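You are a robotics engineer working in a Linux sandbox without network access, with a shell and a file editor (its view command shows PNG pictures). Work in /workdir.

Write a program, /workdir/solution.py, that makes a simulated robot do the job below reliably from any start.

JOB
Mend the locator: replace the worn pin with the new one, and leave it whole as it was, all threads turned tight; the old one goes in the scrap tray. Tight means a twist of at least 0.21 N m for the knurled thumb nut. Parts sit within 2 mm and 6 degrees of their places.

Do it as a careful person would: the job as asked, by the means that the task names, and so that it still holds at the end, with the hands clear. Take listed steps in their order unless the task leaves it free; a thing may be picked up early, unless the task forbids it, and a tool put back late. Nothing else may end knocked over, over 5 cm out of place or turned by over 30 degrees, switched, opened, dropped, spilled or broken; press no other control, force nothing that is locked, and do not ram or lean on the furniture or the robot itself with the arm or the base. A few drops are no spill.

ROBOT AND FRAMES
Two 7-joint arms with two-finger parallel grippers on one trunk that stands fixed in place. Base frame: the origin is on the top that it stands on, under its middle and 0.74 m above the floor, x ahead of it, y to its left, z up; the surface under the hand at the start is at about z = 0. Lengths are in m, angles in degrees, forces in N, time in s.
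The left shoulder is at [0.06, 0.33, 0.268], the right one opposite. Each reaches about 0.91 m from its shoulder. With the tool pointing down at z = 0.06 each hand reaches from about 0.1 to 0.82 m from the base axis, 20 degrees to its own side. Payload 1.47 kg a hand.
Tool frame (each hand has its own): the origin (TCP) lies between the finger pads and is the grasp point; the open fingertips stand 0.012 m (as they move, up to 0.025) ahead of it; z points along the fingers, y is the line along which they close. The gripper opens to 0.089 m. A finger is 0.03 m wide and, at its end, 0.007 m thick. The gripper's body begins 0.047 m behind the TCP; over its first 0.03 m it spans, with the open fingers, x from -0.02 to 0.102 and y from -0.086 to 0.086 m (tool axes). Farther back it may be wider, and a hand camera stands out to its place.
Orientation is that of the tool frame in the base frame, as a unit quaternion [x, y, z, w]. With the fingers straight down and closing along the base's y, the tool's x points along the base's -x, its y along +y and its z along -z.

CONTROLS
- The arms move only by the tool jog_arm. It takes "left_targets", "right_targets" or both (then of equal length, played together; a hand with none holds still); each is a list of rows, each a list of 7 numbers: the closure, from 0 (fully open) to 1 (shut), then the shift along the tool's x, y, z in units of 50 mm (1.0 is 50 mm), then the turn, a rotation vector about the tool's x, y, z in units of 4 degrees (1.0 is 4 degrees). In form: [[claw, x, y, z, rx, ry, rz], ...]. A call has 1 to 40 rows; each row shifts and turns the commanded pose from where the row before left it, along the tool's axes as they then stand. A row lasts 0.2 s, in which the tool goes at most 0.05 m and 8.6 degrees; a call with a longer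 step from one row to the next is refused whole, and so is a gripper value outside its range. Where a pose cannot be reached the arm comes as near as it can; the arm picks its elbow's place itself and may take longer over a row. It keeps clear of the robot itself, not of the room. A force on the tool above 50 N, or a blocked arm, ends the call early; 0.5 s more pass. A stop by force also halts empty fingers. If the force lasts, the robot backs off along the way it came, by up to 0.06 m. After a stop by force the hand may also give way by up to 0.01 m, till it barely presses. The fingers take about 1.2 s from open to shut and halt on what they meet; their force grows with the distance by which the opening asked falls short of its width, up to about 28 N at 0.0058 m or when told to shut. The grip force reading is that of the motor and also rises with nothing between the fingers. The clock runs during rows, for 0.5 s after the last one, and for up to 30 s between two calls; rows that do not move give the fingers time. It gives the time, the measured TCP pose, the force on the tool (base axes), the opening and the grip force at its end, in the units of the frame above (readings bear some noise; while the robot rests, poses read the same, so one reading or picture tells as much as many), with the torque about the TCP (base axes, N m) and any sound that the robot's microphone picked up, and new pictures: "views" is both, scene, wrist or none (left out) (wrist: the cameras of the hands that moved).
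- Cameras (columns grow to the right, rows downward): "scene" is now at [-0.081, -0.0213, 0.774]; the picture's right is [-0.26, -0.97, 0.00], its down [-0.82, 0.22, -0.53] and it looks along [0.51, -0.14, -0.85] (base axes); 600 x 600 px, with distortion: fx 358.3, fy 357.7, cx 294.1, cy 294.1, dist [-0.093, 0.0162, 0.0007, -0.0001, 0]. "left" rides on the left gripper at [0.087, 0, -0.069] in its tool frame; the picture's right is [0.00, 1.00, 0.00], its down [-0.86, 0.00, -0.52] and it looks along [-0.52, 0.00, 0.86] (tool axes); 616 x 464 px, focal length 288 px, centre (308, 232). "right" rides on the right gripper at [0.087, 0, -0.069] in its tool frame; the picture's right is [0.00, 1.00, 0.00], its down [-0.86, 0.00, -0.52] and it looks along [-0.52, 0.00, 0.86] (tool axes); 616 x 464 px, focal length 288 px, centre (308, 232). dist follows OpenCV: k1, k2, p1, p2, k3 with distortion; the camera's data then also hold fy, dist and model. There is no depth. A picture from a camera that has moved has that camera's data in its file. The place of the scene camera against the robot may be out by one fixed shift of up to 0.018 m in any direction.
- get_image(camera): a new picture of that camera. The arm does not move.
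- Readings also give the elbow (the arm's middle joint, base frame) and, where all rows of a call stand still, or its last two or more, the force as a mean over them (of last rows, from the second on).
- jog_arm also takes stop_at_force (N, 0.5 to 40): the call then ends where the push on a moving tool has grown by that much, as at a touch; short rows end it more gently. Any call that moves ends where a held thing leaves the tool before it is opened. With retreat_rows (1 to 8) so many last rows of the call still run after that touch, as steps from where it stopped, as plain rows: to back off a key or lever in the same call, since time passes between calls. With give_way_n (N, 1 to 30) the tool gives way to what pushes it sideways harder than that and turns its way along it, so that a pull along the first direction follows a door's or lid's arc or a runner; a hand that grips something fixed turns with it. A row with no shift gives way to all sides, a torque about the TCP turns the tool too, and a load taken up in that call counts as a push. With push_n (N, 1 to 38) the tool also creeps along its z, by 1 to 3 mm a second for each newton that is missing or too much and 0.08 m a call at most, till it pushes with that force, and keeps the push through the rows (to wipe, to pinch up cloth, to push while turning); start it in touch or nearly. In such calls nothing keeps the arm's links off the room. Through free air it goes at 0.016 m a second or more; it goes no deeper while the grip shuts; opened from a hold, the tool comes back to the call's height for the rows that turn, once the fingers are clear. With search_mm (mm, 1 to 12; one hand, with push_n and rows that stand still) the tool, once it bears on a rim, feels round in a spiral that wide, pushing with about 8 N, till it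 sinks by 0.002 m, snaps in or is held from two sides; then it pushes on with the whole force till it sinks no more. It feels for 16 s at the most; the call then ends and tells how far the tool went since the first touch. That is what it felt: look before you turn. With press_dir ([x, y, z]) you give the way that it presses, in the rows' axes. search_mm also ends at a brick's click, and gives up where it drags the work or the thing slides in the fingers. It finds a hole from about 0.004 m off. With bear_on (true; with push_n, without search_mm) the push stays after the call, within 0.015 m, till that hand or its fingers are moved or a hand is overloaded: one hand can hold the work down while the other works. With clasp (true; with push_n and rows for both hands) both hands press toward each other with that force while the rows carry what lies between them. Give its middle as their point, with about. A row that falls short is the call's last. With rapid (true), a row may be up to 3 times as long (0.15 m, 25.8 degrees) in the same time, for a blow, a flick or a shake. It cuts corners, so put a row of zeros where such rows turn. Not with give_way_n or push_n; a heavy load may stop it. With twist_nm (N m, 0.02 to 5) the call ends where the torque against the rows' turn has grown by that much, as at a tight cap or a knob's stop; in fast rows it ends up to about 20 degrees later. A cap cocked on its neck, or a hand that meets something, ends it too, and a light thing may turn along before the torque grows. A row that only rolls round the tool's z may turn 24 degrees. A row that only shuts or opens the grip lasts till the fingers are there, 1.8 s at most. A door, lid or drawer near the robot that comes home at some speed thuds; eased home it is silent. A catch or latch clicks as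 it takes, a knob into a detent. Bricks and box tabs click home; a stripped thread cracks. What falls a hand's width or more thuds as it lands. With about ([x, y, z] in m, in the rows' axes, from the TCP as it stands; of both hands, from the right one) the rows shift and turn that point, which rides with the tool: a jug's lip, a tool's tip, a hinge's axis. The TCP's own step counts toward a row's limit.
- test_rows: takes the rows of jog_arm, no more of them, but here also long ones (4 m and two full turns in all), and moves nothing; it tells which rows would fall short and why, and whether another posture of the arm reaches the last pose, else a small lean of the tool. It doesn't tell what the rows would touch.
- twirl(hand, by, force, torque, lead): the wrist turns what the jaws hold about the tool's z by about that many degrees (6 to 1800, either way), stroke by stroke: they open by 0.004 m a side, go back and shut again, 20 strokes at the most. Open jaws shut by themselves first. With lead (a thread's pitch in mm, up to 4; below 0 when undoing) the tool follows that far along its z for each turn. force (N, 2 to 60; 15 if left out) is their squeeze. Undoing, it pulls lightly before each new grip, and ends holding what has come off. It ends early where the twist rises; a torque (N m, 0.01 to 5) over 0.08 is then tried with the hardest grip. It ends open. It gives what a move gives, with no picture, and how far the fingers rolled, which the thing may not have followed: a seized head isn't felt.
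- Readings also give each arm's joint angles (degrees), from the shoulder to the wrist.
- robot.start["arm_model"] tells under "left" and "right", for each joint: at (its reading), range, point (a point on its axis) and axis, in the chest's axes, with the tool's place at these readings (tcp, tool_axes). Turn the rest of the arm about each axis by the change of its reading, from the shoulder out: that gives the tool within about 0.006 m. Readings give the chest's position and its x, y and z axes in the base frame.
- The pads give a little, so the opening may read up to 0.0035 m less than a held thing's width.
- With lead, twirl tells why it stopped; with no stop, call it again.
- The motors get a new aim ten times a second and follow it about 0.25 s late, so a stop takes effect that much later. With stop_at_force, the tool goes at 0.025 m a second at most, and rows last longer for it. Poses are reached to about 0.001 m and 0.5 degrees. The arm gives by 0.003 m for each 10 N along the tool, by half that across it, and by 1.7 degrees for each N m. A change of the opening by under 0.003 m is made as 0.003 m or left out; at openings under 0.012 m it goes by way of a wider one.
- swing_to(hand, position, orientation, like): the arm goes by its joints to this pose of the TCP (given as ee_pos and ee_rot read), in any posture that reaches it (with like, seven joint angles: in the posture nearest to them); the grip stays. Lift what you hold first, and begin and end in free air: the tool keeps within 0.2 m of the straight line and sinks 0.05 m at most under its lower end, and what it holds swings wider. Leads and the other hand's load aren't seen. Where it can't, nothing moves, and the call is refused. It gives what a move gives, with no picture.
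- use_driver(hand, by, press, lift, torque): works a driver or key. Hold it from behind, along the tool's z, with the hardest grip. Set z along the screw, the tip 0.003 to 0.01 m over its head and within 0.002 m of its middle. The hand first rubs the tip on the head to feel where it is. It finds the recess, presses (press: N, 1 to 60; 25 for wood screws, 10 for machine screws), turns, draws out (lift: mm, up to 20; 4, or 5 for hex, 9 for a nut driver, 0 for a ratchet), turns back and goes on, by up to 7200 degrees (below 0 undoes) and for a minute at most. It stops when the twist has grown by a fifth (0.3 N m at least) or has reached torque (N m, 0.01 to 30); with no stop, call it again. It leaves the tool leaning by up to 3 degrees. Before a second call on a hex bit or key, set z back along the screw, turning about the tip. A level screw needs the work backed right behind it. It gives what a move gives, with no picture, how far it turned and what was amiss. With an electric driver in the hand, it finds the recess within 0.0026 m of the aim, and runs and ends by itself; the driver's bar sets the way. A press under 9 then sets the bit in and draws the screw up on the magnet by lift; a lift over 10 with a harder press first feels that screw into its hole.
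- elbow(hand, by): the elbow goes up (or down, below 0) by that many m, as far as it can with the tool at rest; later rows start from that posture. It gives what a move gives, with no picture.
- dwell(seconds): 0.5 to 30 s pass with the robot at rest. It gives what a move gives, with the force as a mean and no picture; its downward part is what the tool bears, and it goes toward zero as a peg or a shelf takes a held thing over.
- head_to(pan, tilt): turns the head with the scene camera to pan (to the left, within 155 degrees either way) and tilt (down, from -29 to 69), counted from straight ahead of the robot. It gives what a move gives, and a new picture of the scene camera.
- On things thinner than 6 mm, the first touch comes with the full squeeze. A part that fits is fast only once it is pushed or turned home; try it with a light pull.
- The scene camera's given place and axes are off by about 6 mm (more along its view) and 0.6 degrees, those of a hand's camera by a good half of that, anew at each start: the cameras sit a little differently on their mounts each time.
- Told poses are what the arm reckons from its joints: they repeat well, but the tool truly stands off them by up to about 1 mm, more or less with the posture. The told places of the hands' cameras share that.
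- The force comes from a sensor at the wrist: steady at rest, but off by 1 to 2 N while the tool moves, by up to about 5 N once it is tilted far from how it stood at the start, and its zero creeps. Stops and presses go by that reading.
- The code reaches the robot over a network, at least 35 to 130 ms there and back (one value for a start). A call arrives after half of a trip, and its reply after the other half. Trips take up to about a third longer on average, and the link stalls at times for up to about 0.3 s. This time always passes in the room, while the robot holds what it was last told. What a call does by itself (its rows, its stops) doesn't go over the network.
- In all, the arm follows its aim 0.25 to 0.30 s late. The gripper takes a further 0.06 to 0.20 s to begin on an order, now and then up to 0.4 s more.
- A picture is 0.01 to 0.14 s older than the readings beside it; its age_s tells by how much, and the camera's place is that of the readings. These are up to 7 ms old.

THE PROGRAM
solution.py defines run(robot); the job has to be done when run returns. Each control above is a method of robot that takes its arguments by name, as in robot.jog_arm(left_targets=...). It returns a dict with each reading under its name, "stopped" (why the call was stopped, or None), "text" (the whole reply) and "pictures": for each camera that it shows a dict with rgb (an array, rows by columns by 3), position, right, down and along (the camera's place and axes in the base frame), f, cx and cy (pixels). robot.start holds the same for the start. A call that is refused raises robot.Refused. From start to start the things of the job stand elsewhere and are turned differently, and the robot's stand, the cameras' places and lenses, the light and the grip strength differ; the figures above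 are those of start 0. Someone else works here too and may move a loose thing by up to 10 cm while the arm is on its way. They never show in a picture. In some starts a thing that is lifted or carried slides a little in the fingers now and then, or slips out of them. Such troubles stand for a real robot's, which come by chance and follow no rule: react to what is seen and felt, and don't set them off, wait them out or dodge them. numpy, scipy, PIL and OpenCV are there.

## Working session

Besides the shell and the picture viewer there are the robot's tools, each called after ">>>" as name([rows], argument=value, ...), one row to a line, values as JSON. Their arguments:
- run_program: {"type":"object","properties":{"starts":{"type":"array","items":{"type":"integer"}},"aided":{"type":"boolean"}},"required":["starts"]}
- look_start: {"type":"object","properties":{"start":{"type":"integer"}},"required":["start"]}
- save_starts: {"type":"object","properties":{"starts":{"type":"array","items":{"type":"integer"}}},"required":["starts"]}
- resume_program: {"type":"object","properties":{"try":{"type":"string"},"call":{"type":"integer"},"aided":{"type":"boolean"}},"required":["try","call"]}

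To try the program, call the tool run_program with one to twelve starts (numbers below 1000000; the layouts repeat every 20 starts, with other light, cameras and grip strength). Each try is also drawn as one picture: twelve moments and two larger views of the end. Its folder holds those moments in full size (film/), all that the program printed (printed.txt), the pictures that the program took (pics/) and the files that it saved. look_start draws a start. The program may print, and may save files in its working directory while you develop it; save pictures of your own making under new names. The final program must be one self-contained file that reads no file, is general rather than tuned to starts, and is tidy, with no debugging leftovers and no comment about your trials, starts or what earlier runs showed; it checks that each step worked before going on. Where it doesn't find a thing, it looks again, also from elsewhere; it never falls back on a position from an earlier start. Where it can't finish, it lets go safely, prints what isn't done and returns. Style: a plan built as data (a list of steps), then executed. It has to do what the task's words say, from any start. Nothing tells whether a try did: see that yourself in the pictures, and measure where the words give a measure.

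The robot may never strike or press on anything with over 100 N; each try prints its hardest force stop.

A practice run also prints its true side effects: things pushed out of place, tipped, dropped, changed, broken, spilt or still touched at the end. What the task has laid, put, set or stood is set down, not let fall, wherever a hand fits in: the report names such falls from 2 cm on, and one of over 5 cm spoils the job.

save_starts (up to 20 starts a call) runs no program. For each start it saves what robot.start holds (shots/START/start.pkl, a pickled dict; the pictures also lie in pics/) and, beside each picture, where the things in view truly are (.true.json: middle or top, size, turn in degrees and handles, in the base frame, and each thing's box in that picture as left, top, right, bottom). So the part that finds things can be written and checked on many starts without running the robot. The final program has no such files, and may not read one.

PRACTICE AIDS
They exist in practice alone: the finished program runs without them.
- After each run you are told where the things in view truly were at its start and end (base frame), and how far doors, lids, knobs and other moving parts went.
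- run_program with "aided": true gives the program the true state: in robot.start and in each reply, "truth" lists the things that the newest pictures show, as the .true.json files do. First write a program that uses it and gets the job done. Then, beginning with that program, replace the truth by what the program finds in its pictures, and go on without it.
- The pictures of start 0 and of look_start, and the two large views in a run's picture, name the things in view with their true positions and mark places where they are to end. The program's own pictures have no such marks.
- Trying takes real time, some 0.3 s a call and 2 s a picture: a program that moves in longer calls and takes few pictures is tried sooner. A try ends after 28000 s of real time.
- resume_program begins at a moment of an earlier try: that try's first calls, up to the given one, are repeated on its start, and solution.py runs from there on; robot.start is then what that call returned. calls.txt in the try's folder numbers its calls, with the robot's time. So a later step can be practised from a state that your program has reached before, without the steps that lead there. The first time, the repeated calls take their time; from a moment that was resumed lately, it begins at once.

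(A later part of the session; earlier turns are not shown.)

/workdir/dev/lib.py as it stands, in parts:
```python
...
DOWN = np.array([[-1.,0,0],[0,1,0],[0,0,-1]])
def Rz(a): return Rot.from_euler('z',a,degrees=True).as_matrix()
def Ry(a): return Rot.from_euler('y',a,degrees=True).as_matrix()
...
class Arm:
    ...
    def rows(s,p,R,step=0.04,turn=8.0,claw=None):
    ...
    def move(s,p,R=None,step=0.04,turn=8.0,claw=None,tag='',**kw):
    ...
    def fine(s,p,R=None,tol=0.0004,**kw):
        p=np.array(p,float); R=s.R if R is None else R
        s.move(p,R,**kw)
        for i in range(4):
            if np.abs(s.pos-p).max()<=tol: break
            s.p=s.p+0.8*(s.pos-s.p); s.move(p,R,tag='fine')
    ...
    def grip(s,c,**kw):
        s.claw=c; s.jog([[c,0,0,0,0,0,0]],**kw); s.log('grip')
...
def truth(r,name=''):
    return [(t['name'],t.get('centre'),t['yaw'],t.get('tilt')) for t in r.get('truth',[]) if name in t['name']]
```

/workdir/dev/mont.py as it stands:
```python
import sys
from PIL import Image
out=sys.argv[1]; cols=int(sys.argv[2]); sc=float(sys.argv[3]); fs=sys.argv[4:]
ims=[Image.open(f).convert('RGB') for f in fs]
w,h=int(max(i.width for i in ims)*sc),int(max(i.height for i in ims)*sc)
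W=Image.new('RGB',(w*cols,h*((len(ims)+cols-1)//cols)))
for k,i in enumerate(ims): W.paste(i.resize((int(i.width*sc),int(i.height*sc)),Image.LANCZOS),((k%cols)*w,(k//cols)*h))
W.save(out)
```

```bash
cd /workdir/runs/006_start0/pics; python3 ../../../dev/mont.py /tmp/a.png 3 1 164_right.png 169_right.png 173_right.png 184_right.png 197_right.png 201_right.png 212_right.png 218_right.png 229_right.png 233_right.png 238_left.png 240_left.png
```

```text
(no output)
```

View /tmp/a.png

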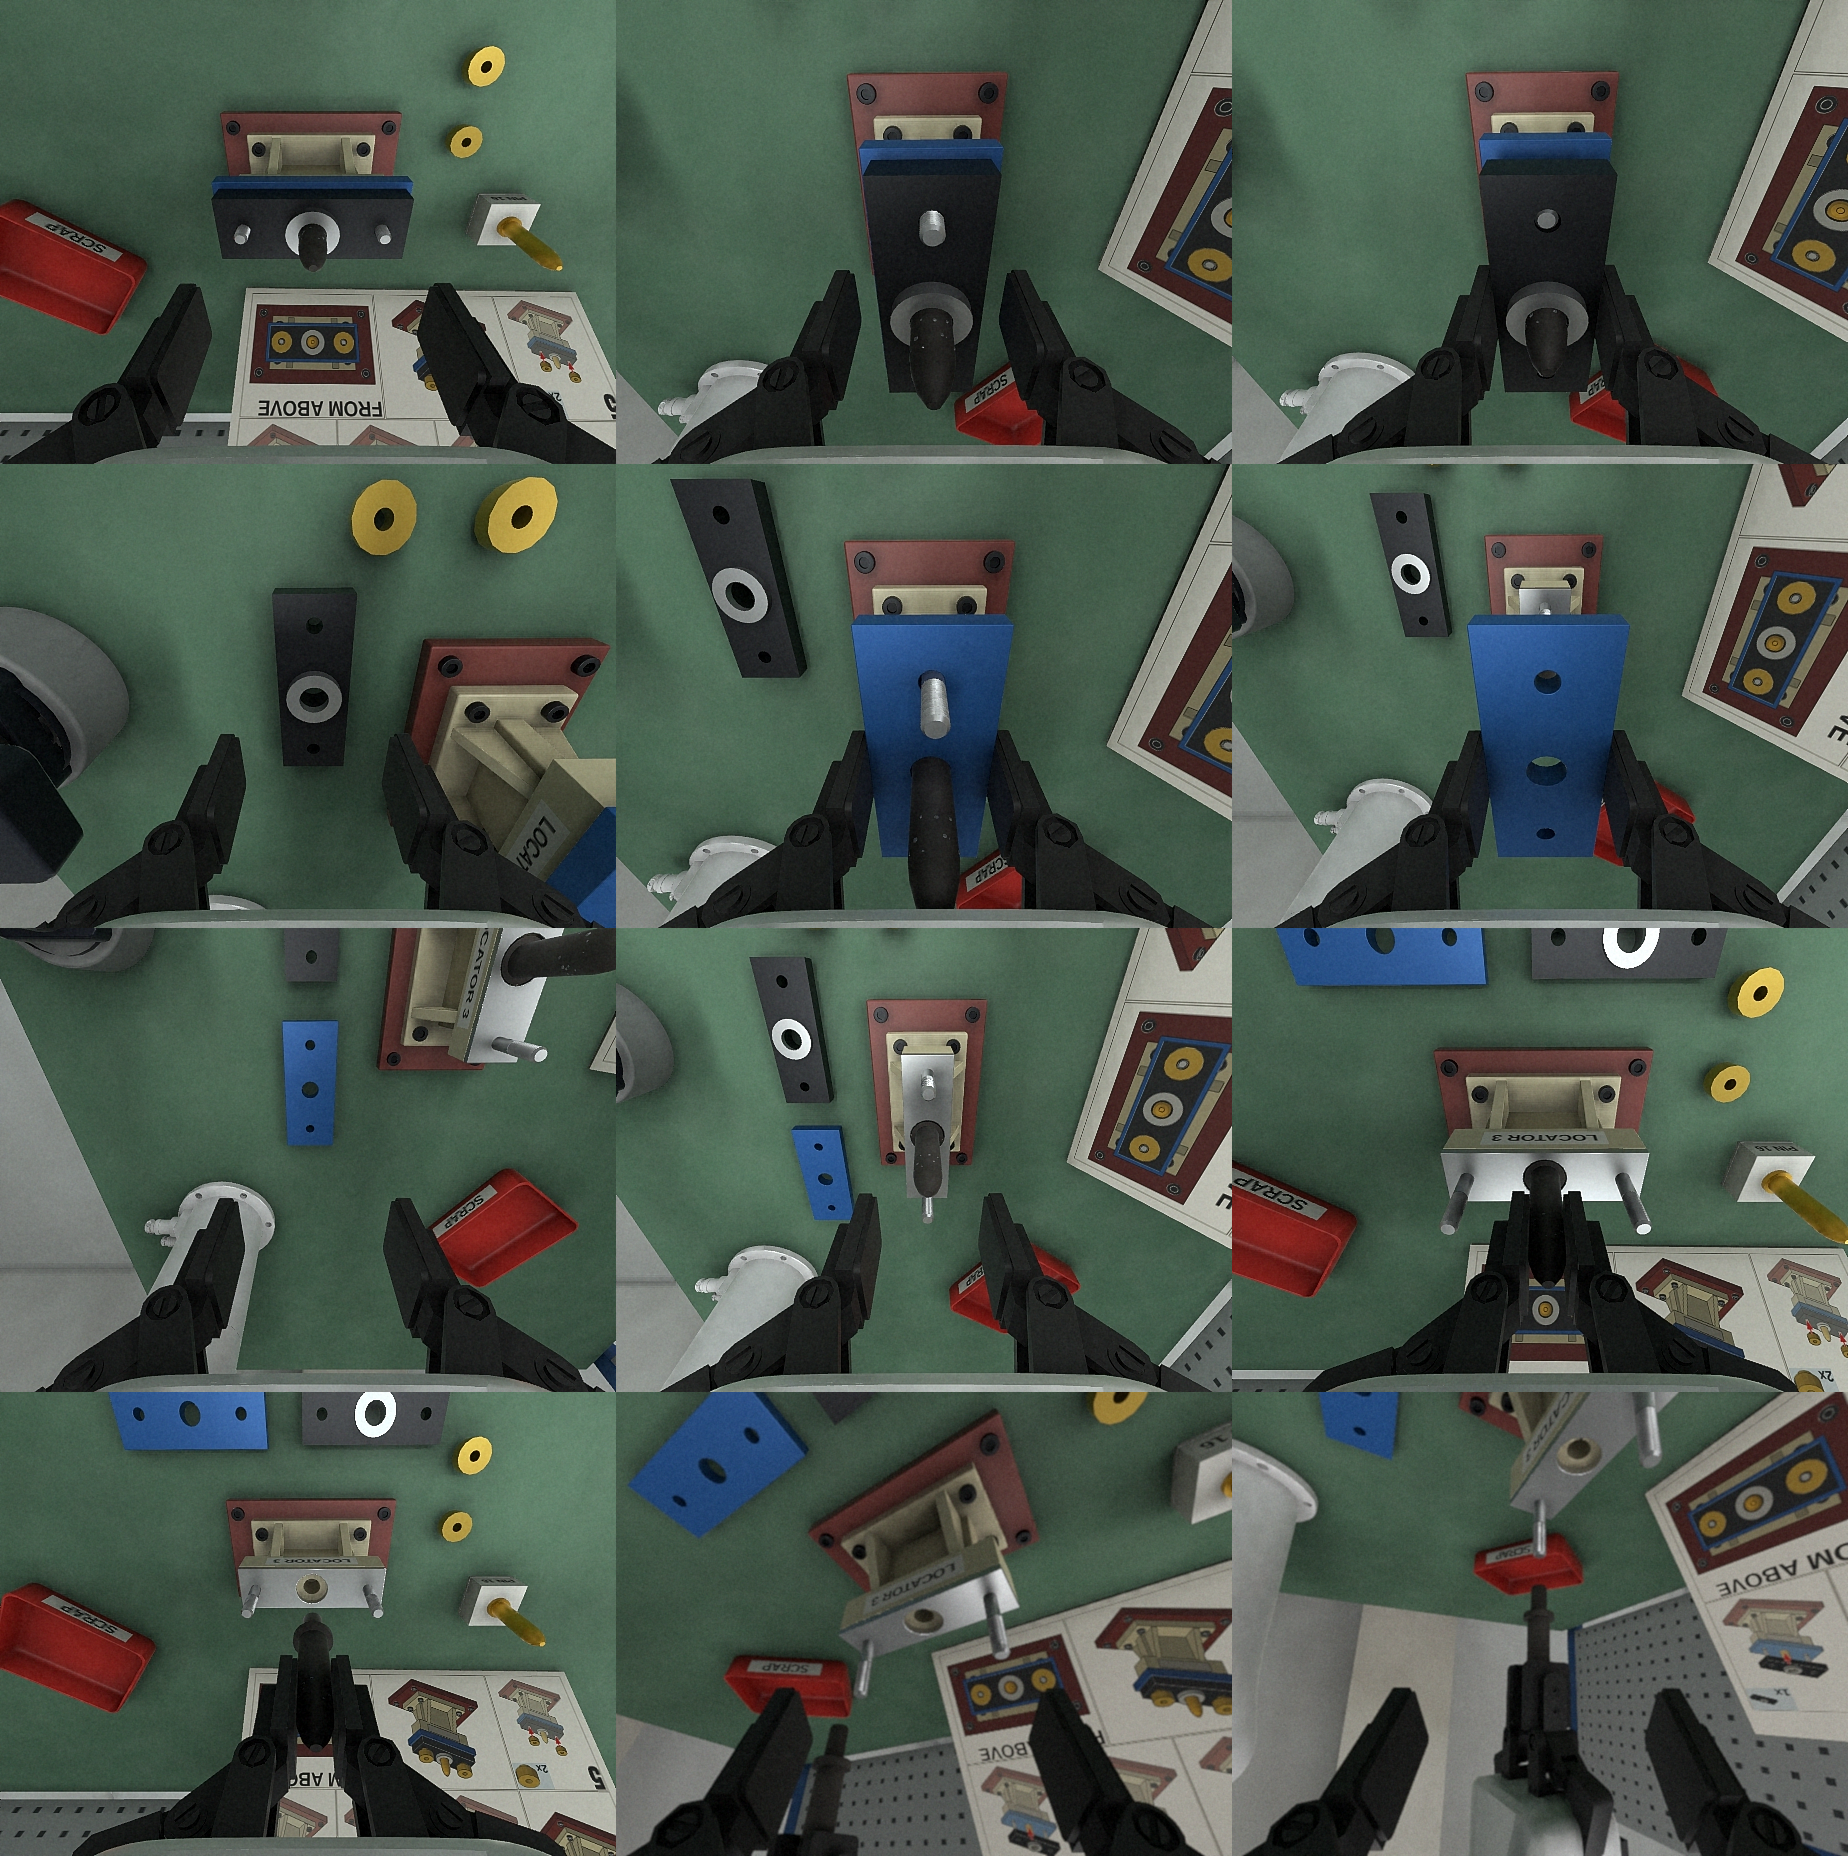

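```bash
cd /workdir; cat > /tmp/c.py <<'E'
import pickle,numpy as np
from scipy.spatial.transform import Rotation as Rot
np.set_printoptions(precision=2,suppress=True,linewidth=200)
for s in range(20):
    d=pickle.load(open(f'shots/{s}/start.pkl','rb'))
    o=f'{s} '
    for h in ('left','right'):
        p=d['pictures'][h]; R=Rot.from_quat(d[h+'_ee_rot']).as_matrix()
        o+=f"{R.T@(p['position']-d[h+'_ee_pos'])*1000} {np.degrees(np.arctan2(*(-(R.T@p['along'])[0],(R.T@p['along'])[2]))):.2f} {p['f']} {p['cx']} {p['cy']} {p['rgb'].shape} {p.get('dist')} | "
    p=d['pictures']['scene']; print(o,p['position'],p['f'],p['rgb'].shape,p.get('dist') is not None, p.get('model'))
E
python3 /tmp/c.py; python3 dev/mont.py /tmp/a.png 5 0.62 $(for s in 1 2 3 4 5 6 7 8 9 10; do echo shots/$s/pics/000_left.png shots/$s/pics/000_right.png; done)
```

```text
0 [ 85.2  -0.7 -69. ] 31.24 287.9 308.0 232.0 (464, 616, 3) None | [ 86.6  -0.5 -69.1] 31.25 287.9 308.0 232.0 (464, 616, 3) None |  [-0.08 -0.02  0.77] 358.3 (600, 600, 3) True radial
1 [ 86.3  -1.8 -69.1] 31.27 287.9 308.0 232.0 (464, 616, 3) None | [ 86.8  -0.1 -69.2] 31.23 287.9 308.0 232.0 (464, 616, 3) None |  [ 0.03 -0.06  1.04] 623.7 (600, 600, 3) True radial
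2 [ 85.5   -1.27 -69.  ] 31.00 287.9 308.0 232.0 (464, 616, 3) None | [ 86.66  -0.47 -68.77] 30.96 287.9 308.0 232.0 (464, 616, 3) None |  [0.11 0.14 1.02] 661.3 (600, 600, 3) True radial
3 [ 88.59  -0.73 -69.04] 31.13 287.9 308.0 232.0 (464, 616, 3) None | [ 86.9   0.2 -69. ] 31.24 287.9 308.0 232.0 (464, 616, 3) None |  [0.18 0.71 0.78] 723.8 (600, 600, 3) True radial
4 [ 86.64   1.44 -68.82] 31.15 287.9 308.0 232.0 (464, 616, 3) None | [ 86.56   0.13 -69.17] 31.04 287.9 308.0 232.0 (464, 616, 3) None |  [-0.08 -0.01  0.78] 335.9 (600, 600, 3) True radial
5 [ 86.94   1.54 -69.22] 31.12 287.9 308.0 232.0 (464, 616, 3) None | [ 86.24   0.34 -69.03] 31.12 287.9 308.0 232.0 (464, 616, 3) None |  [-0.12 -0.34  0.85] 736.4 (600, 600, 3) True radial
6 [ 85.3  -1.5 -68.9] 31.12 287.9 308.0 232.0 (464, 616, 3) None | [ 86.9  -0.4 -69.1] 31.13 287.9 308.0 232.0 (464, 616, 3) None |  [-0.    0.01  1.06] 667.3 (600, 600, 3) True radial
7 [ 87.4   -1.84 -69.1 ] 31.13 287.9 308.0 232.0 (464, 616, 3) None | [ 87.16  -0.04 -69.27] 31.06 287.9 308.0 232.0 (464, 616, 3) None |  [0.14 0.71 0.36] 610.9 (600, 600, 3) True radial
8 [ 84.6   0.9 -69. ] 31.18 287.9 308.0 232.0 (464, 616, 3) None | [ 86.06  -0.59 -69.37] 31.15 287.9 308.0 232.0 (464, 616, 3) None |  [ 0.04 -0.07  1.04] 641.4 (600, 600, 3) True radial
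9 [ 86.    1.5 -68.9] 31.22 287.9 308.0 232.0 (464, 616, 3) None | [ 86.4   0.1 -68.9] 31.22 287.9 308.0 232.0 (464, 616, 3) None |  [ 0.01 -0.1   0.94] 695.2 (600, 600, 3) True radial
10 [ 87.9  -1.3 -69.1] 31.18 287.9 308.0 232.0 (464, 616, 3) None | [ 86.9   0.  -69.2] 31.18 287.9 308.0 232.0 (464, 616, 3) None |  [-0.01  0.03  0.97] 683.4 (600, 600, 3) True radial
11 [ 86.    1.4 -68.9] 31.16 287.9 308.0 232.0 (464, 616, 3) None | [ 86.44  -0.07 -69.23] 31.20 287.9 308.0 232.0 (464, 616, 3) None |  [-0.02  0.7   0.82] 736.4 (600, 600, 3) True radial
12 [ 86.9   -1.43 -69.  ] 31.24 287.9 308.0 232.0 (464, 616, 3) None | [ 86.8   -0.27 -69.3 ] 31.20 287.9 308.0 232.0 (464, 616, 3) None |  [-0.22 -0.59  0.73] 590.7 (600, 600, 3) True radial
13 [ 88.5   0.2 -68.9] 31.15 287.9 308.0 232.0 (464, 616, 3) None | [ 86.8   0.1 -69.3] 31.13 287.9 308.0 232.0 (464, 616, 3) None |  [-0.16  0.4   0.8 ] 640.2 (600, 600, 3) True radial
14 [ 86.1  -2.  -69.3] 31.15 287.9 308.0 232.0 (464, 616, 3) None | [ 86.8   -0.48 -69.4 ] 31.13 287.9 308.0 232.0 (464, 616, 3) None |  [ 0.04 -0.01  1.01] 736.4 (600, 600, 3) True radial
15 [ 86.2   -1.77 -69.2 ] 31.14 287.9 308.0 232.0 (464, 616, 3) None | [ 86.9   -0.23 -69.1 ] 31.16 287.9 308.0 232.0 (464, 616, 3) None |  [-0.03 -0.09  1.01] 673.3 (600, 600, 3) True radial
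16 [ 87.6   1.6 -68.9] 31.16 287.9 308.0 232.0 (464, 616, 3) None | [ 86.4   0.3 -69.2] 31.16 287.9 308.0 232.0 (464, 616, 3) None |  [0.14 0.05 0.99] 675.7 (600, 600, 3) True radial
17 [ 88.    0.5 -68.8] 31.15 287.9 308.0 232.0 (464, 616, 3) None | [ 86.7    0.13 -69.2 ] 31.13 287.9 308.0 232.0 (464, 616, 3) None |  [0.18 0.56 0.75] 736.4 (600, 600, 3) True radial
18 [ 84.8  -0.5 -69.3] 31.19 287.9 308.0 232.0 (464, 616, 3) None | [ 86.6  -0.6 -69.2] 31.16 287.9 308.0 232.0 (464, 616, 3) None |  [ 0.12 -0.19  1.02] 594.0 (600, 600, 3) True radial
19 [ 84.6  -0.4 -69.2] 31.13 287.9 308.0 232.0 (464, 616, 3) None | [ 86.3  -0.5 -68.9] 31.19 287.9 308.0 232.0 (464, 616, 3) None |  [0.02 0.23 1.01] 598.3 (600, 600, 3) True radial
```

View /tmp/a.png

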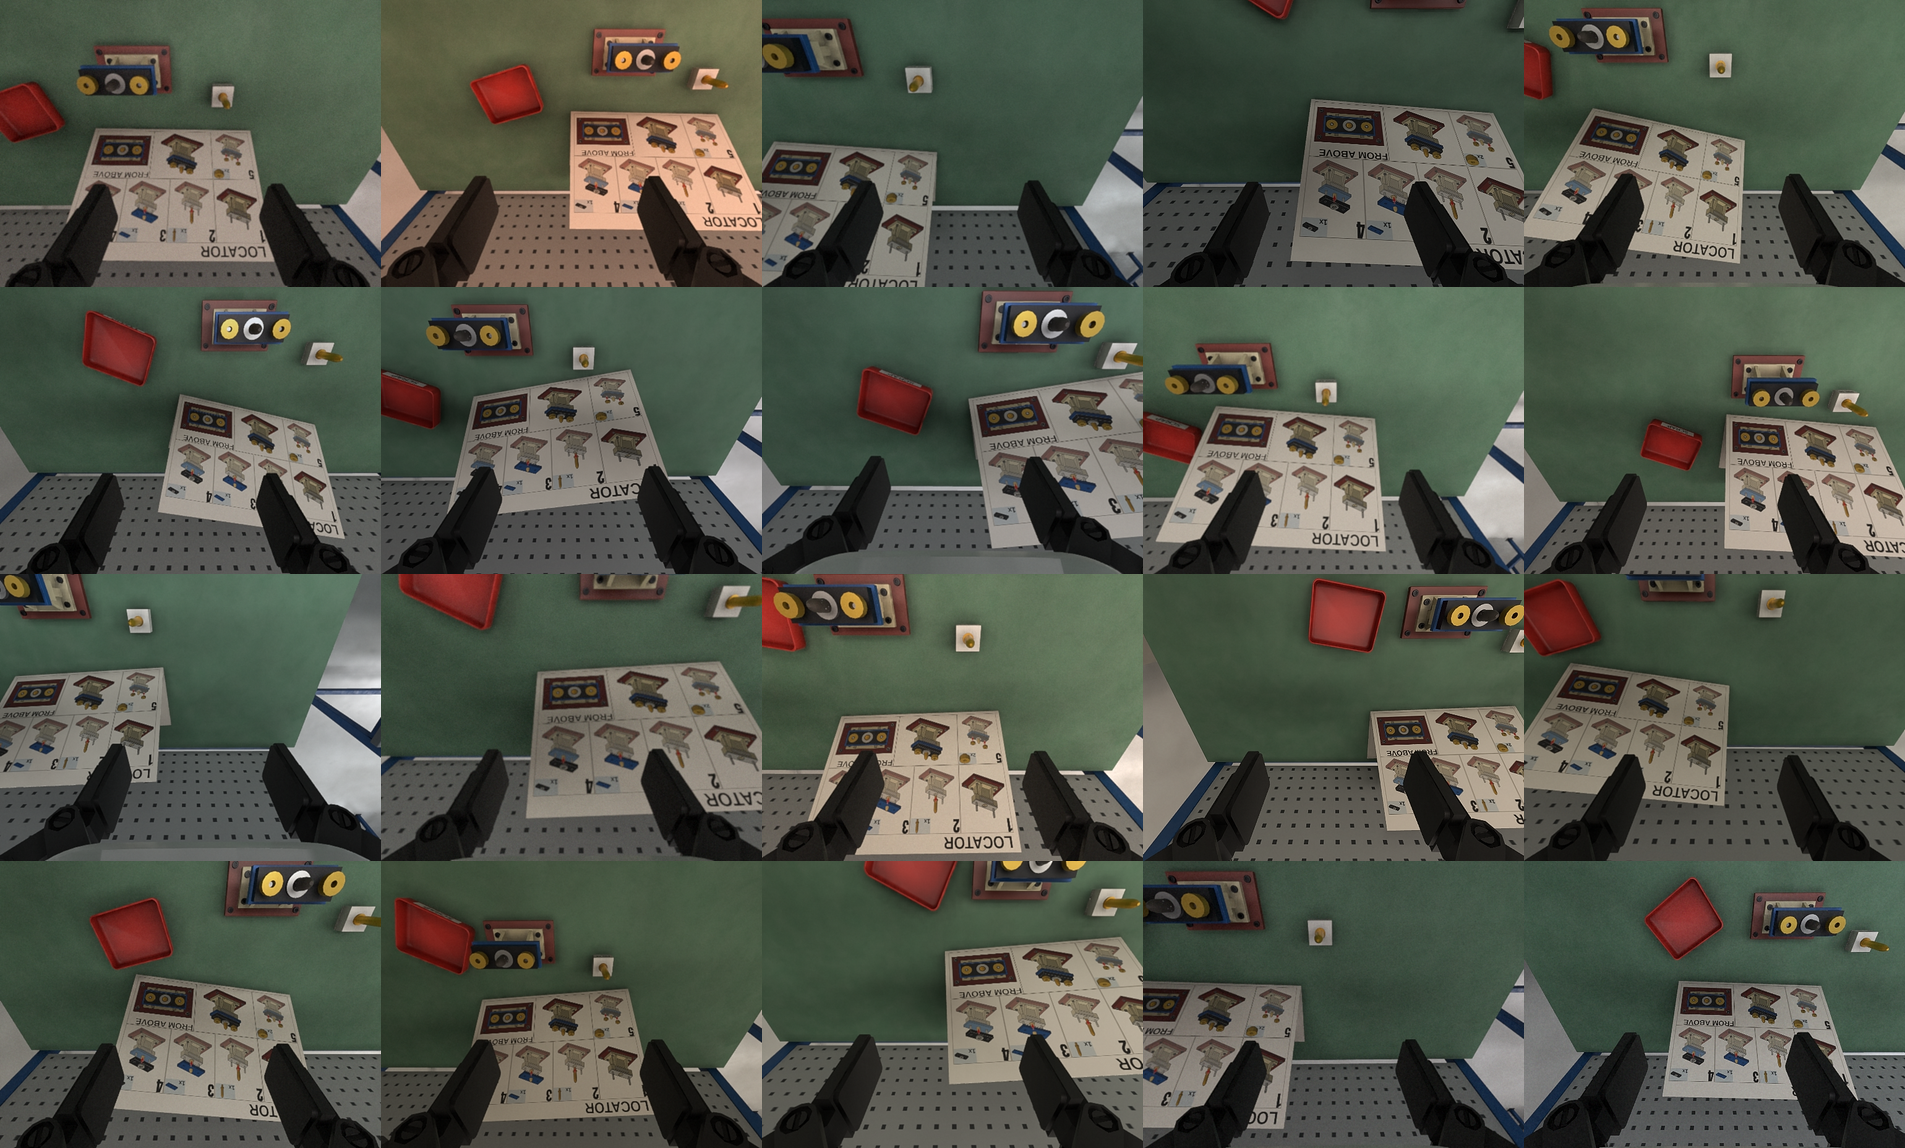

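```bash
cd /workdir; cat > /tmp/c.py <<'E'
import json,numpy as np,re,glob
np.set_printoptions(precision=2,suppress=True,linewidth=200)
L=[l for l in open('runs/002_start0/printed.txt') if 'left pos' in l][1:]
C=np.array([[0,1,0],[-0.855,0,-0.5186],[-0.5186,0,0.855]])
for l,f in zip(L,sorted(glob.glob('runs/002_start0/pics/0*_left.json'))[1:]):
    p=np.array([float(x) for x in re.search(r'pos \[(.*?)\]',l).group(1).split()])
    j=json.load(open(f)); A=np.array([j['right'],j['down'],j['along']]); R=A.T@C
    o=R.T@(j['position']-p)
    print(p*1000,o*1000,R@(o-[0.0867,0,-0.069])*1000)
E
python3 /tmp/c.py
cd runs/006_start0/pics; python3 -c "
from PIL import Image
W=Image.new('RGB',(1800,1200))
def put(f,box,pos,k): 
    im=Image.open(f).crop(box); W.paste(im.resize((im.width*k,im.height*k),Image.BICUBIC),pos)
put('201_right.png',(230,140,400,410),(0,0),4)
put('233_right.png',(230,150,400,290),(680,0),5)
put('240_left.png',(270,180,350,290),(680,700),4)
put('238_left.png',(210,180,410,310),(1000,700),4)
W.save('/tmp/a.png')"
```

```text
[288.7 -50.2 208.5] [ 85.09  -0.65 -68.66] [ 1.61 -0.65 -0.35]
[324.1 -50.1 236.6] [ 85.35  -0.78 -70.16] [ 1.75 -0.78  0.3 ]
[260.6 -26.7 207.5] [ 85.37   0.74 -68.58] [ 1.51 -0.46 -0.1 ]
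[285.5   6.4 207.3] [ 86.18   1.97 -68.9 ] [ 1.97 -0.51  0.12]
[228.7 -48.7 205.7] [ 85.09  -0.86 -68.49] [ 1.68 -0.86  0.19]
[475.8  -0.9 234.1] [ 85.34  -0.8  -68.42] [ 1.48 -0.79 -0.12]
[476.2  99.8 234.2] [ 85.15  -1.5  -68.5 ] [ 1.63 -1.5   0.02]
[476.  189.9 233.8] [ 85.38  -0.99 -68.38] [ 1.45 -0.99 -0.16]
[324.  150.1 161.7] [ 84.92  -0.47 -69.04] [ 1.78 -0.48  0.03]
[283.9 149.7 146.4] [ 85.32  -0.84 -68.44] [ 1.49 -0.83  0.04]
```

View /tmp/a.png

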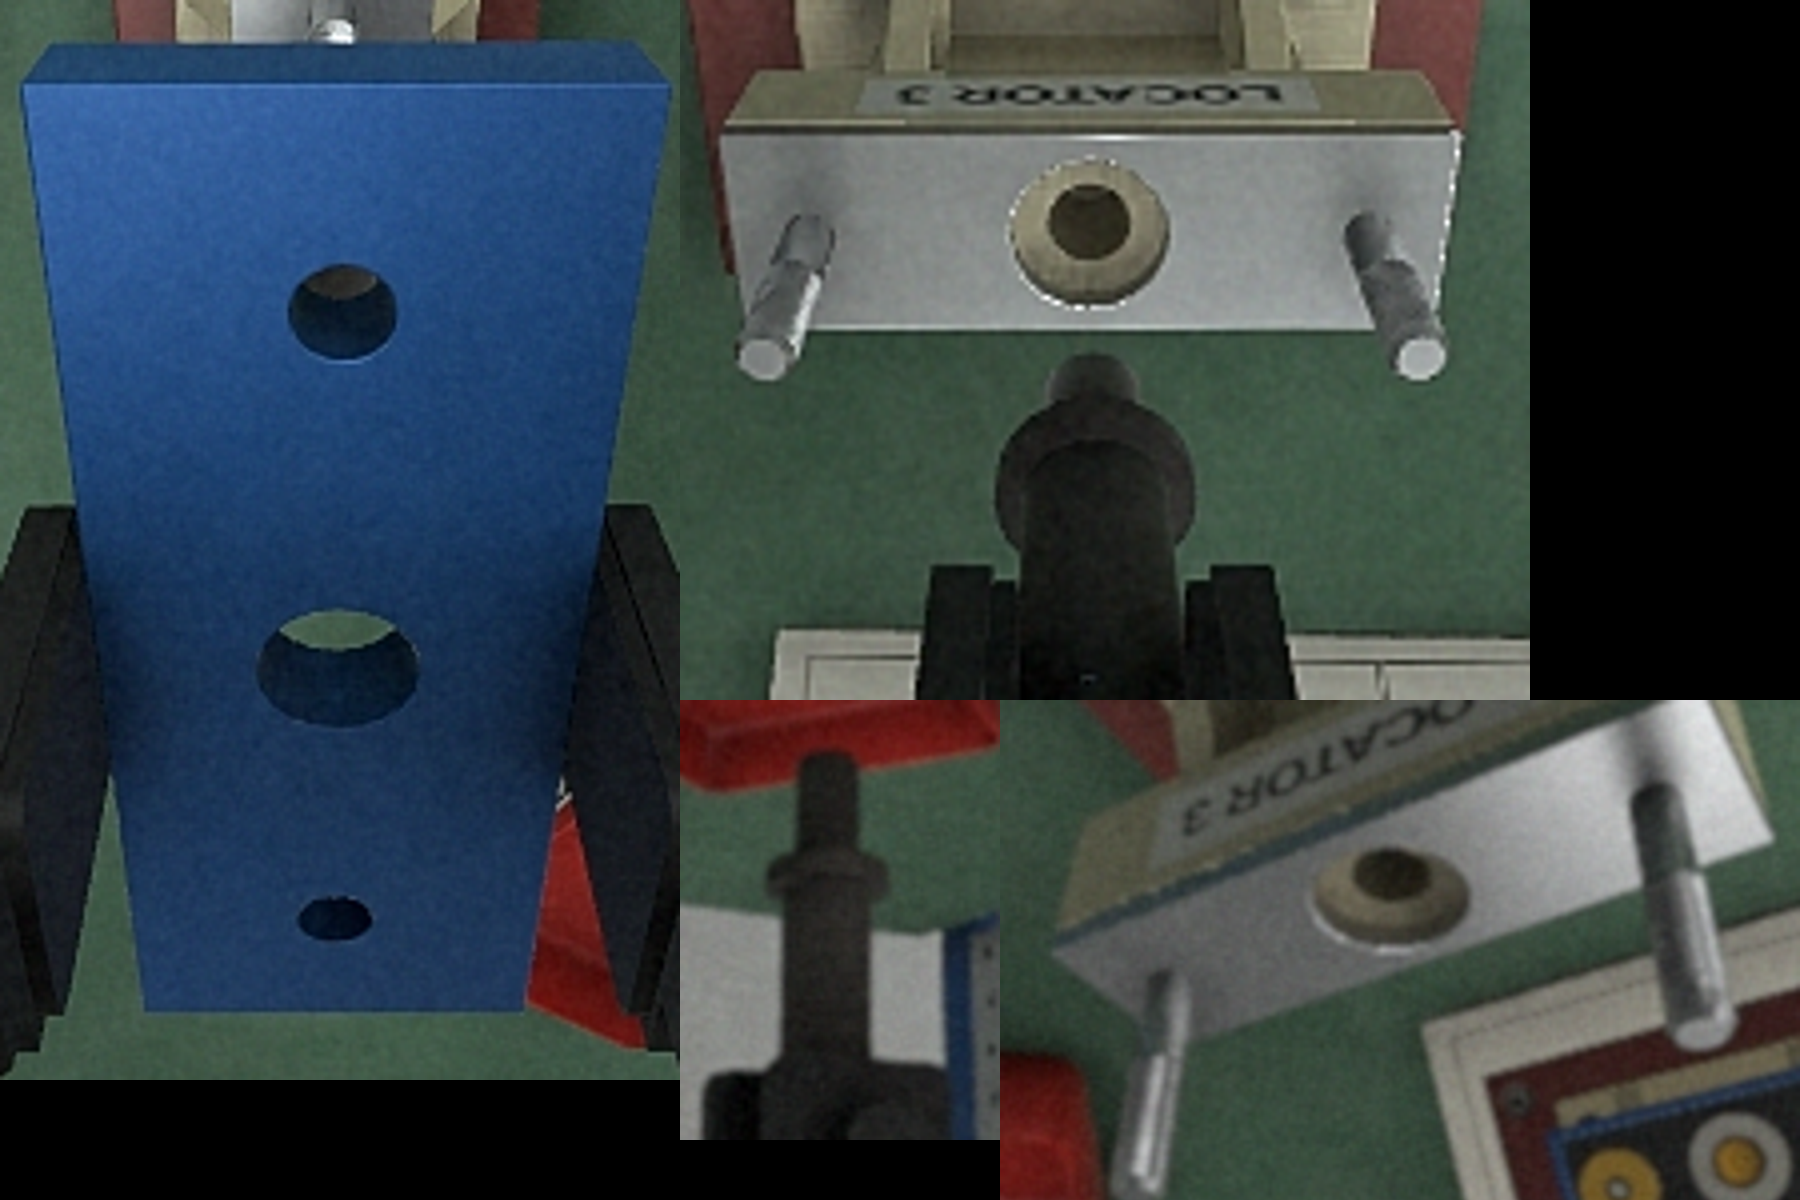

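```bash
cd /workdir; tail -1 runs/006_start0/calls.txt; cat > dev/e6.py <<'E'
def run(robot):
    A=Arm(robot,'right');L=Arm(robot,'left'); A.claw=1
    c=np.array([0.285,-0.05])
    def pic(name='',cam='right'):
        r=robot.get_image(camera=cam); print('   PIC',truth(r,name))
    L.move([0.25,0.1,0.3],DOWN); L.move([0.3,0.45,0.35],DOWN@Rz(-60))
    A.move([*c,0.23])
    for dx in (3,2,1.5,1,0):
        A.fine([c[0]-0.0005+dx/1000,c[1],0.184],step=0.02)
        A.move([c[0]-0.0005+dx/1000,c[1],0.157],step=0.003,stop_at_force=6,tag=f'ins{dx}')
    A.grip(0.5); A.move([*c,0.22])
    T=DOWN@Ry(-45)
    print(T[:,2])
    A.move([*c,0.22],T)
    ax=np.array([*c,0.145]); 
    g=ax-T[:,2]*0.016
    A.move(g-T[:,2]*0.04); pic('worn')
    A.fine(g,step=0.01); A.grip(1); pic('worn')
    A.move(A.p+[0,0,0.07],step=0.01); pic('worn')
    A.move([0.36,-0.25,0.22],DOWN)
    T2=DOWN@Rz(126-90)@Ry(45)
    for T3 in (T2,DOWN@Rz(126+90)@Ry(45),DOWN@Rz(126)@Ry(45)):
        r=robot.test_rows(right_targets=A.rows(np.array([0.408,-0.337,0.15]),T3,step=0.1,turn=30)); print(r)
    print(robot.test_rows(right_targets=A.rows(np.array([0.9,-0.337,0.02]),T2,step=0.3,turn=30)))
    T2=DOWN@Rz(126)@Ry(45)
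    foot=T2@T.T@np.array([0,0,-1.0]); print(foot)
    tgt=np.array([0.408,-0.337,0.014])-foot*0.021-T2[:,2]*0.016
    A.move([*tgt[:2],0.15],T2); pic('worn')
    A.move([*tgt[:2],0.05],T2)
    A.move([*tgt[:2],0.015],T2,step=0.002,stop_at_force=3,tag='touch'); pic('worn')
    A.grip(0.65); pic('worn')
    A.move(A.p+[0,0,0.12]); pic('worn')
    A.move([0.3,-0.45,0.33],DOWN@Rz(90))
    L.move([0.34,0.15,0.25],DOWN,claw=0.55)
    L.fine([0.34,0.15,0.089]); L.grip(1); pic('new','left')
    L.move([0.34,0.15,0.13],step=0.01); L.move([0.34,0.15,0.23]); pic('new','left')
    L.move([*c,0.23]); pic('new','left'); L.fine([*c,0.186],step=0.02)
    L.move([*c,0.157],step=0.003,stop_at_force=6,tag=f'ins'); pic('new','left')
    L.grip(0.6); L.move([*c,0.24]); pic('new','left'); L.move([0.3,0.45,0.35],DOWN@Rz(-60))
E
cat dev/lib.py dev/e6.py > solution.py
```

```text
203 317.6 s get_image
```

>>> resume_program(try="006_start0", call=203, aided=true)

```text
start 0: the program ran to its end; ended at 403 s after 75 calls; force stops 0; side effects: none; picture: runs/007_start0/film.png
truly, at the start (base frame, m): new pin middle [0.34, 0.15, 0.053], turned -90.0 degrees; blue keeper plate middle [0.285, -0.05, 0.11], turned -90.0 degrees; black rest block middle [0.285, -0.05, 0.127], turned -90.0 degrees; knurled thumb nut middle [0.285, -0.008, 0.141], turned -90.0 degrees; knurled thumb nut middle [0.285, -0.092, 0.141], turned -90.0 degrees; worn pin middle [0.285, -0.05, 0.124], turned -90.0 degrees; loc scrap top [0.408, -0.337, 0.004], turned -126.0 degrees; leaflet middle [0.543, 0.077, 0.133], turned -91.0 degrees; scrap tray middle [0.408, -0.337, 0.018], turned -126.0 degrees
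truly, at the end (base frame, m): new pin middle [0.285, -0.05, 0.124], turned -90.0 degrees; blue keeper plate middle [0.169, -0.149, 0.006], turned -90.0 degrees; black rest block middle [0.077, -0.018, 0.011], turned -119.0 degrees; knurled thumb nut middle [0.259, 0.09, 0.009], turned 113.0 degrees; knurled thumb nut middle [0.2, 0.09, 0.009], turned 113.0 degrees; worn pin middle [0.404, -0.335, 0.013], turned 145.0 degrees; loc scrap top [0.408, -0.337, 0.004], turned -126.0 degrees; scrap tray middle [0.408, -0.337, 0.018], turned -126.0 degrees
01) w 31.3 g 0.1 q(4 -45 -20 135 -14 88 -100) 
[382]  l (339.2 150.3 250.0) e(-0.8 0.3 0.0)(-0.1 -0.1 -0.2) F(-0.3 0.4 0.4) T(-0.07 -0.04 -0.01) w 40.5 g 0.1 q(71 -34 -32 139 -18 71 -130) 
[383]  l (340.5 152.2 89.7) e(0.5 2.2 0.7)(-0.1 0.0 -0.3) F(-0.1 0.0 0.6) T(0.00 0.00 0.00) w 40.5 g 0.1 q(75 -16 -44 155 -18 38 -134) 
[384] fine l (340.1 149.9 88.7) e(0.1 -0.1 -0.3)(0.0 -0.2 -0.3) F(-0.3 0.3 0.3) T(-0.06 -0.03 0.00) w 40.5 g 0.1 q(75 -16 -44 155 -18 38 -133) 
[386] grip l (340.1 149.9 88.8) e(0.1 -0.1 -0.2)(0.1 -0.2 -0.3) F(-0.2 0.4 0.5) T(-0.06 -0.02 0.00) w 15.2 g 27.9 q(75 -16 -44 155 -18 38 -133) 
   PIC [('new pin', [0.34, 0.15, 0.053], -90.0, 0)]
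[387]  l (339.9 149.9 130.3) e(-0.1 -0.1 0.3)(0.0 -0.2 -0.3) F(0.0 0.2 -1.3) T(-0.04 0.01 -0.01) w 15.2 g 27.8 q(72 -23 -40 152 -20 48 -131) 
[389]  l (339.7 149.5 229.5) e(-0.3 -0.5 -0.5)(0.0 -0.1 -0.3) F(0.2 0.0 -1.3) T(-0.01 0.04 -0.01) w 15.2 g 28.0 q(72 -33 -34 142 -19 68 -130) 
   PIC [('new pin', [0.34, 0.149, 0.194], -90.0, 0)]
[391]  l (284.9 -51.1 229.3) e(-0.1 -1.1 -0.7)(0.0 -0.2 -0.3) F(0.2 0.0 -1.1) T(-0.03 0.03 -0.01) w 15.2 g 28.1 q(84 -6 -24 122 -3 63 -118) 
   PIC [('new pin', [0.285, -0.051, 0.193], -90.0, 0)]
[392]  l (285.2 -50.6 185.0) e(0.2 -0.6 -1.0)(0.0 -0.2 -0.3) F(-0.2 -0.3 -0.9) T(0.03 -0.02 -0.01) w 15.2 g 28.1 q(83 -3 -24 127 -2 55 -119) 
[393] fine l (285.3 -50.6 185.8) e(0.3 -0.6 -0.2)(0.0 -0.2 -0.3) F(-0.2 -0.2 -0.7) T(0.01 -0.03 0.00) w 15.2 g 28.4 q(83 -3 -24 127 -2 55 -119) 
[394] fine l (285.5 -49.5 186.4) e(0.5 0.5 0.4)(0.0 -0.2 -0.3) F(0.2 -0.1 -1.0) T(-0.01 0.03 -0.01) w 15.2 g 27.2 q(83 -3 -24 127 -2 55 -119) 
[394] fine l (284.9 -50.4 185.9) e(-0.1 -0.4 -0.1)(0.0 -0.2 -0.3) F(0.3 0.0 -1.0) T(-0.02 0.04 -0.01) w 15.2 g 27.9 q(83 -3 -24 127 -2 55 -119) 
[397] ins l (285.0 -50.3 159.9) e(0.0 -0.3 2.9)(0.1 -0.2 -0.3) F(0.1 0.2 0.5) T(-0.07 0.04 -0.01) w 15.2 g 27.0 q(83 -0 -23 129 -0 51 -120) stopped in row 10 (left hand): the force on the tool changed
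   PIC [('new pin', [0.285, -0.05, 0.124], -90.0, 0)]
[399] grip l (284.9 -50.3 159.8) e(-0.1 0.0 -0.1)(0.0 0.0 0.0) F(0.1 0.3 0.4) T(-0.06 0.02 -0.01) w 35.2 g 0.1 q(83 -0 -23 129 -0 51 -120) 
[400]  l (284.2 -50.1 240.0) e(-0.8 -0.1 0.0)(0.0 0.0 0.0) F(0.1 0.1 -0.1) T(-0.02 0.02 -0.01) w 35.2 g 0.2 q(82 -6 -22 122 -3 64 -118) 
   PIC [('new pin', [0.285, -0.05, 0.124], -90.0, 0)]
[403]  l (300.1 450.0 352.0) e(0.1 0.0 2.0)(-0.2 0.0 0.1) F(0.0 -0.1 0.2) T(0.00 -0.02 -0.01) w 35.2 g 0.0 q(42 -59 -36 128 -31 104 -106)
```

```bash
cd /workdir/runs/007_start0; cut -c1-330 printed.txt | grep -v "\] fine" | head -32; ls pics | grep png | tr '\n' ' '; tail -1 calls.txt
```

```text
[320]  l (249.7 100.2 300.1) e(-0.3 0.2 0.1)(-0.1 -0.3 -0.3) F(0.3 0.0 0.4) T(0.00 0.05 -0.01) w 88.8 g 0.0 q(69 -37 -14 137 -9 80 -120) 
[323]  l (298.3 450.8 350.9) e(-1.7 0.8 0.9)(0.4 0.2 -0.5) F(0.2 0.0 0.2) T(0.00 0.03 -0.01) w 88.8 g 0.0 q(36 -57 -34 129 -28 101 -110) 
[324]  r (284.5 -49.6 229.5) e(-0.5 0.4 -0.5)(0.1 -0.0 0.0) F(0.1 0.1 -1.6) T(-0.02 -0.01 0.00) w 14.7 g 28.2 q(52 -21 -0 138 -0 64 -128) 
[325]  r (288.4 -50.3 184.8) e(0.9 -0.3 0.8)(-0.1 0.0 0.1) F(0.0 0.3 0.1) T(0.05 -0.04 0.01) w 14.7 g 28.0 q(52 -18 -1 143 -0 55 -129) 
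[330] ins3 r (287.3 -49.4 184.5) e(-0.2 0.6 27.5)(0.1 0.1 0.0) F(-0.1 -0.1 0.5) T(-0.09 0.07 0.01) w 14.7 g 28.7 q(52 -18 -1 142 -0 56 -129) stopped in row 3 (right hand): the force on the tool changed
[330]  r (286.5 -50.3 184.5) e(0.0 -0.3 0.5)(-0.1 -0.2 0.0) F(0.3 0.1 0.0) T(0.00 -0.06 0.00) w 14.7 g 28.3 q(52 -18 -1 143 -0 55 -129) 
[335] ins2 r (286.8 -50.0 184.5) e(0.3 0.0 27.5)(-0.1 0.0 -0.0) F(-0.3 0.1 0.9) T(-0.05 0.06 0.01) w 14.7 g 27.9 q(52 -18 -1 143 -0 56 -129) stopped in row 3 (right hand): the force on the tool changed
[336]  r (285.5 -49.7 184.3) e(-0.5 0.3 0.3)(0.1 -0.1 0.0) F(-0.1 -0.2 -1.0) T(0.03 -0.02 0.00) w 14.7 g 28.3 q(52 -18 -0 143 -0 55 -128) 
[339] ins1.5 r (285.8 -49.9 164.6) e(-0.2 0.1 7.6)(-0.0 -0.1 0.0) F(-0.1 -0.6 0.7) T(0.02 -0.03 0.00) w 14.7 g 28.3 q(52 -16 -0 145 -0 52 -129) stopped in row 9 (right hand): the force on the tool changed
[340]  r (285.2 -50.1 184.0) e(-0.3 -0.1 0.0)(0.0 0.0 0.0) F(0.8 -0.3 -1.1) T(0.04 0.09 -0.01) w 14.7 g 28.0 q(52 -18 -0 143 -0 55 -129) 
[342] ins1 r (285.6 -50.0 164.5) e(0.1 0.0 7.5)(0.1 -0.0 0.0) F(0.0 -0.7 0.3) T(0.03 0.02 0.00) w 14.7 g 28.2 q(52 -16 -0 145 -0 52 -129) stopped in row 9 (right hand): the force on the tool changed
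[343]  r (284.1 -50.1 183.4) e(-0.4 -0.1 -0.6)(0.0 0.0 0.0) F(0.3 -0.1 -1.6) T(0.01 0.04 0.01) w 14.7 g 27.7 q(52 -18 -0 143 -0 55 -128) 
[348] ins0 r (284.7 -50.5 164.5) e(0.2 -0.5 7.5)(-0.1 0.0 -0.0) F(-0.4 0.4 0.1) T(0.02 0.03 0.00) w 14.7 g 28.0 q(51 -16 -0 145 0 52 -129) stopped in row 9 (right hand): the force on the tool changed
[350] grip r (284.7 -50.5 164.5) e(0.0 0.0 0.0)(0.0 0.1 -0.0) F(0.0 -0.1 -0.2) T(0.01 -0.03 0.00) w 43.9 g 0.1 q(51 -16 -0 145 0 52 -129) 
[351]  r (284.7 -49.9 220.5) e(-0.3 0.1 0.5)(-0.1 0.0 -0.0) F(0.1 -0.1 -0.2) T(-0.01 0.00 0.01) w 43.9 g 0.2 q(51 -21 -0 139 0 62 -129) 
[ 0.7071  0.     -0.7071]
[353]  r (284.5 -50.1 219.7) e(-0.5 -0.1 -0.3)(-0.1 -0.1 0.1) F(-0.3 -0.4 -0.6) T(0.03 -0.10 0.04) w 43.9 g 0.2 q(39 -37 30 159 -37 41 -87) 
[354]  r (244.7 -50.3 184.9) e(-0.7 -0.3 0.3)(-0.2 -0.1 0.2) F(-0.5 -0.6 -0.3) T(0.06 -0.09 0.07) w 43.9 g 0.0 q(42 -37 37 163 -35 41 -79) 
   PIC [('worn pin', [0.285, -0.05, 0.124], -87.0, 0)]
[356]  r (274.1 -49.6 156.1) e(0.4 0.4 -0.2)(-0.1 -0.0 0.1) F(-0.1 -0.4 -0.5) T(0.03 -0.07 0.04) w 43.9 g 0.1 q(32 -30 40 163 -46 33 -72) 
[361] grip r (272.7 -50.4 156.2) e(-1.0 -0.4 -0.1)(-0.2 -0.0 0.2) F(-0.3 -0.5 -0.5) T(0.02 -0.12 0.04) w 15.2 g 27.9 q(32 -30 40 163 -45 33 -72) 
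   PIC [('worn pin', [0.285, -0.05, 0.124], -87.0, 0)]
[363]  r (272.8 -50.4 226.8) e(-0.9 -0.4 0.5)(-0.2 -0.0 0.2) F(-0.4 -0.5 -1.8) T(0.03 -0.09 0.05) w 15.2 g 27.8 q(42 -39 30 159 -35 43 -88) 
   PIC [('worn pin', [0.285, -0.05, 0.195], -87.0, 0)]
[366]  r (359.6 -250.0 220.7) e(-0.4 0.0 0.7)(-0.2 -0.3 -0.2) F(0.1 -0.4 -1.4) T(0.06 -0.01 0.01) w 15.2 g 27.6 q(46 -36 -28 147 -17 67 -150) 
{'stopped': None, 'text': 'every row is in reach', 'every row is in reach': '', 'truth': [{'name': 'new pin', 'centre': [0.34, 0.15, 0.053], 'size': [0.022, 0.022, 0.09], 'yaw': -90.0, 'tilt': 0, 'foot_top_z': [0.008, 0.098]}, {'name': 'blue keeper plate', 'centre': [0.169, -0.149, 0.006], 'size': [0.124, 0.05, 0.012], 'yaw': -9
{'stopped': None, 'text': 'right hand would fall short: row 3, 4, 5 (row 3: joint 7 at its end (1 is at the shoulder); short by 0.005 m and 6.0 degrees; another posture of the arm reaches the last pose)', 'right hand would fall short': 'row 3, 4, 5 (row 3: joint 7 at its end (1 is at the shoulder); short by 0.005 m and 6.0 degre
{'stopped': None, 'text': 'every row is in reach', 'every row is in reach': '', 'truth': [{'name': 'new pin', 'centre': [0.34, 0.15, 0.053], 'size': [0.022, 0.022, 0.09], 'yaw': -90.0, 'tilt': 0, 'foot_top_z': [0.008, 0.098]}, {'name': 'blue keeper plate', 'centre': [0.169, -0.149, 0.006], 'size': [0.124, 0.05, 0.012], 'yaw': -9
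{'stopped': None, 'text': 'right hand would fall short: row 2 (row 2: the arm is stretched; short by 0.243 m and 24.0 degrees; no clear posture reaches the last pose from here)', 'right hand would fall short': 'row 2 (row 2: the arm is stretched; short by 0.243 m and 24.0 degrees; no clear posture reaches the last pose from here
[0.5878 0.809  0.    ]
[370]  r (388.2 -362.6 150.5) e(-0.8 0.5 0.5)(0.0 0.1 -0.1) F(-0.1 -0.3 -1.8) T(0.04 -0.02 0.01) w 15.2 g 28.2 q(22 -37 -53 164 27 35 -102) 
   PIC [('worn pin', [0.407, -0.336, 0.138], 144.0, 90)]
242_left.png 275_right.png 283_right.png 285_right.png 292_right.png 295_right.png 297_right.png 300_right.png 306_left.png 309_left.png 311_left.png 318_left.png 321_left.png 278 403.2 s jog_arm
```

```bash
cd /workdir/runs/007_start0; cut -c1-150 printed.txt | grep -v "\] fine" | sed -n 33,42p; cd pics; python3 ../../../dev/mont.py /tmp/a.png 3 0.9 275_right.png 283_right.png 285_right.png 292_right.png 295_right.png 300_right.png 306_left.png 311_left.png 321_left.png
```

```text
[372]  r (388.6 -362.4 50.1) e(-0.4 0.7 0.1)(0.0 0.0 0.0) F(-0.1 0.0 -2.2) T(0.03 -0.05 -0.01) w 15.2 g 28.3 q(59 -33 -90 163 42 18 -127) 
[374] touch r (388.9 -363.0 32.3) e(-0.1 0.1 17.3)(-0.1 -0.0 0.0) F(-0.3 -0.7 -0.5) T(0.07 -0.08 -0.01) w 15.2 g 28.0 q(66 -36 -98 162 42 14 -130) sto
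   PIC [('worn pin', [0.408, -0.337, 0.02], 144.0, 90)]
[376] grip r (388.8 -362.8 32.2) e(-0.1 0.2 -0.1)(0.1 0.0 0.0) F(-0.3 -0.3 -0.7) T(0.08 -0.08 -0.01) w 31.3 g 0.2 q(66 -36 -98 162 42 14 -130) 
   PIC [('worn pin', [0.404, -0.335, 0.013], 145.0, 94)]
[377]  r (387.8 -362.9 152.2) e(-1.1 0.1 -0.1)(-0.0 -0.0 0.0) F(-0.2 -0.3 -0.7) T(0.07 -0.08 -0.01) w 31.3 g 0.0 q(20 -36 -51 164 29 36 -104) 
   PIC [('worn pin', [0.404, -0.335, 0.013], 145.0, 94)]
[379]  r (299.8 -450.3 330.0) e(-0.2 -0.3 0.0)(-0.2 0.1 0.0) F(-0.2 0.1 -0.3) T(-0.03 -0.02 0.01) w 31.3 g 0.1 q(4 -45 -20 135 -14 88 -100) 
[382]  l (339.2 150.3 250.0) e(-0.8 0.3 0.0)(-0.1 -0.1 -0.2) F(-0.3 0.4 0.4) T(-0.07 -0.04 -0.01) w 40.5 g 0.1 q(71 -34 -32 139 -18 71 -130) 
[383]  l (340.5 152.2 89.7) e(0.5 2.2 0.7)(-0.1 0.0 -0.3) F(-0.1 0.0 0.6) T(0.00 0.00 0.00) w 40.5 g 0.1 q(75 -16 -44 155 -18 38 -134) 
```

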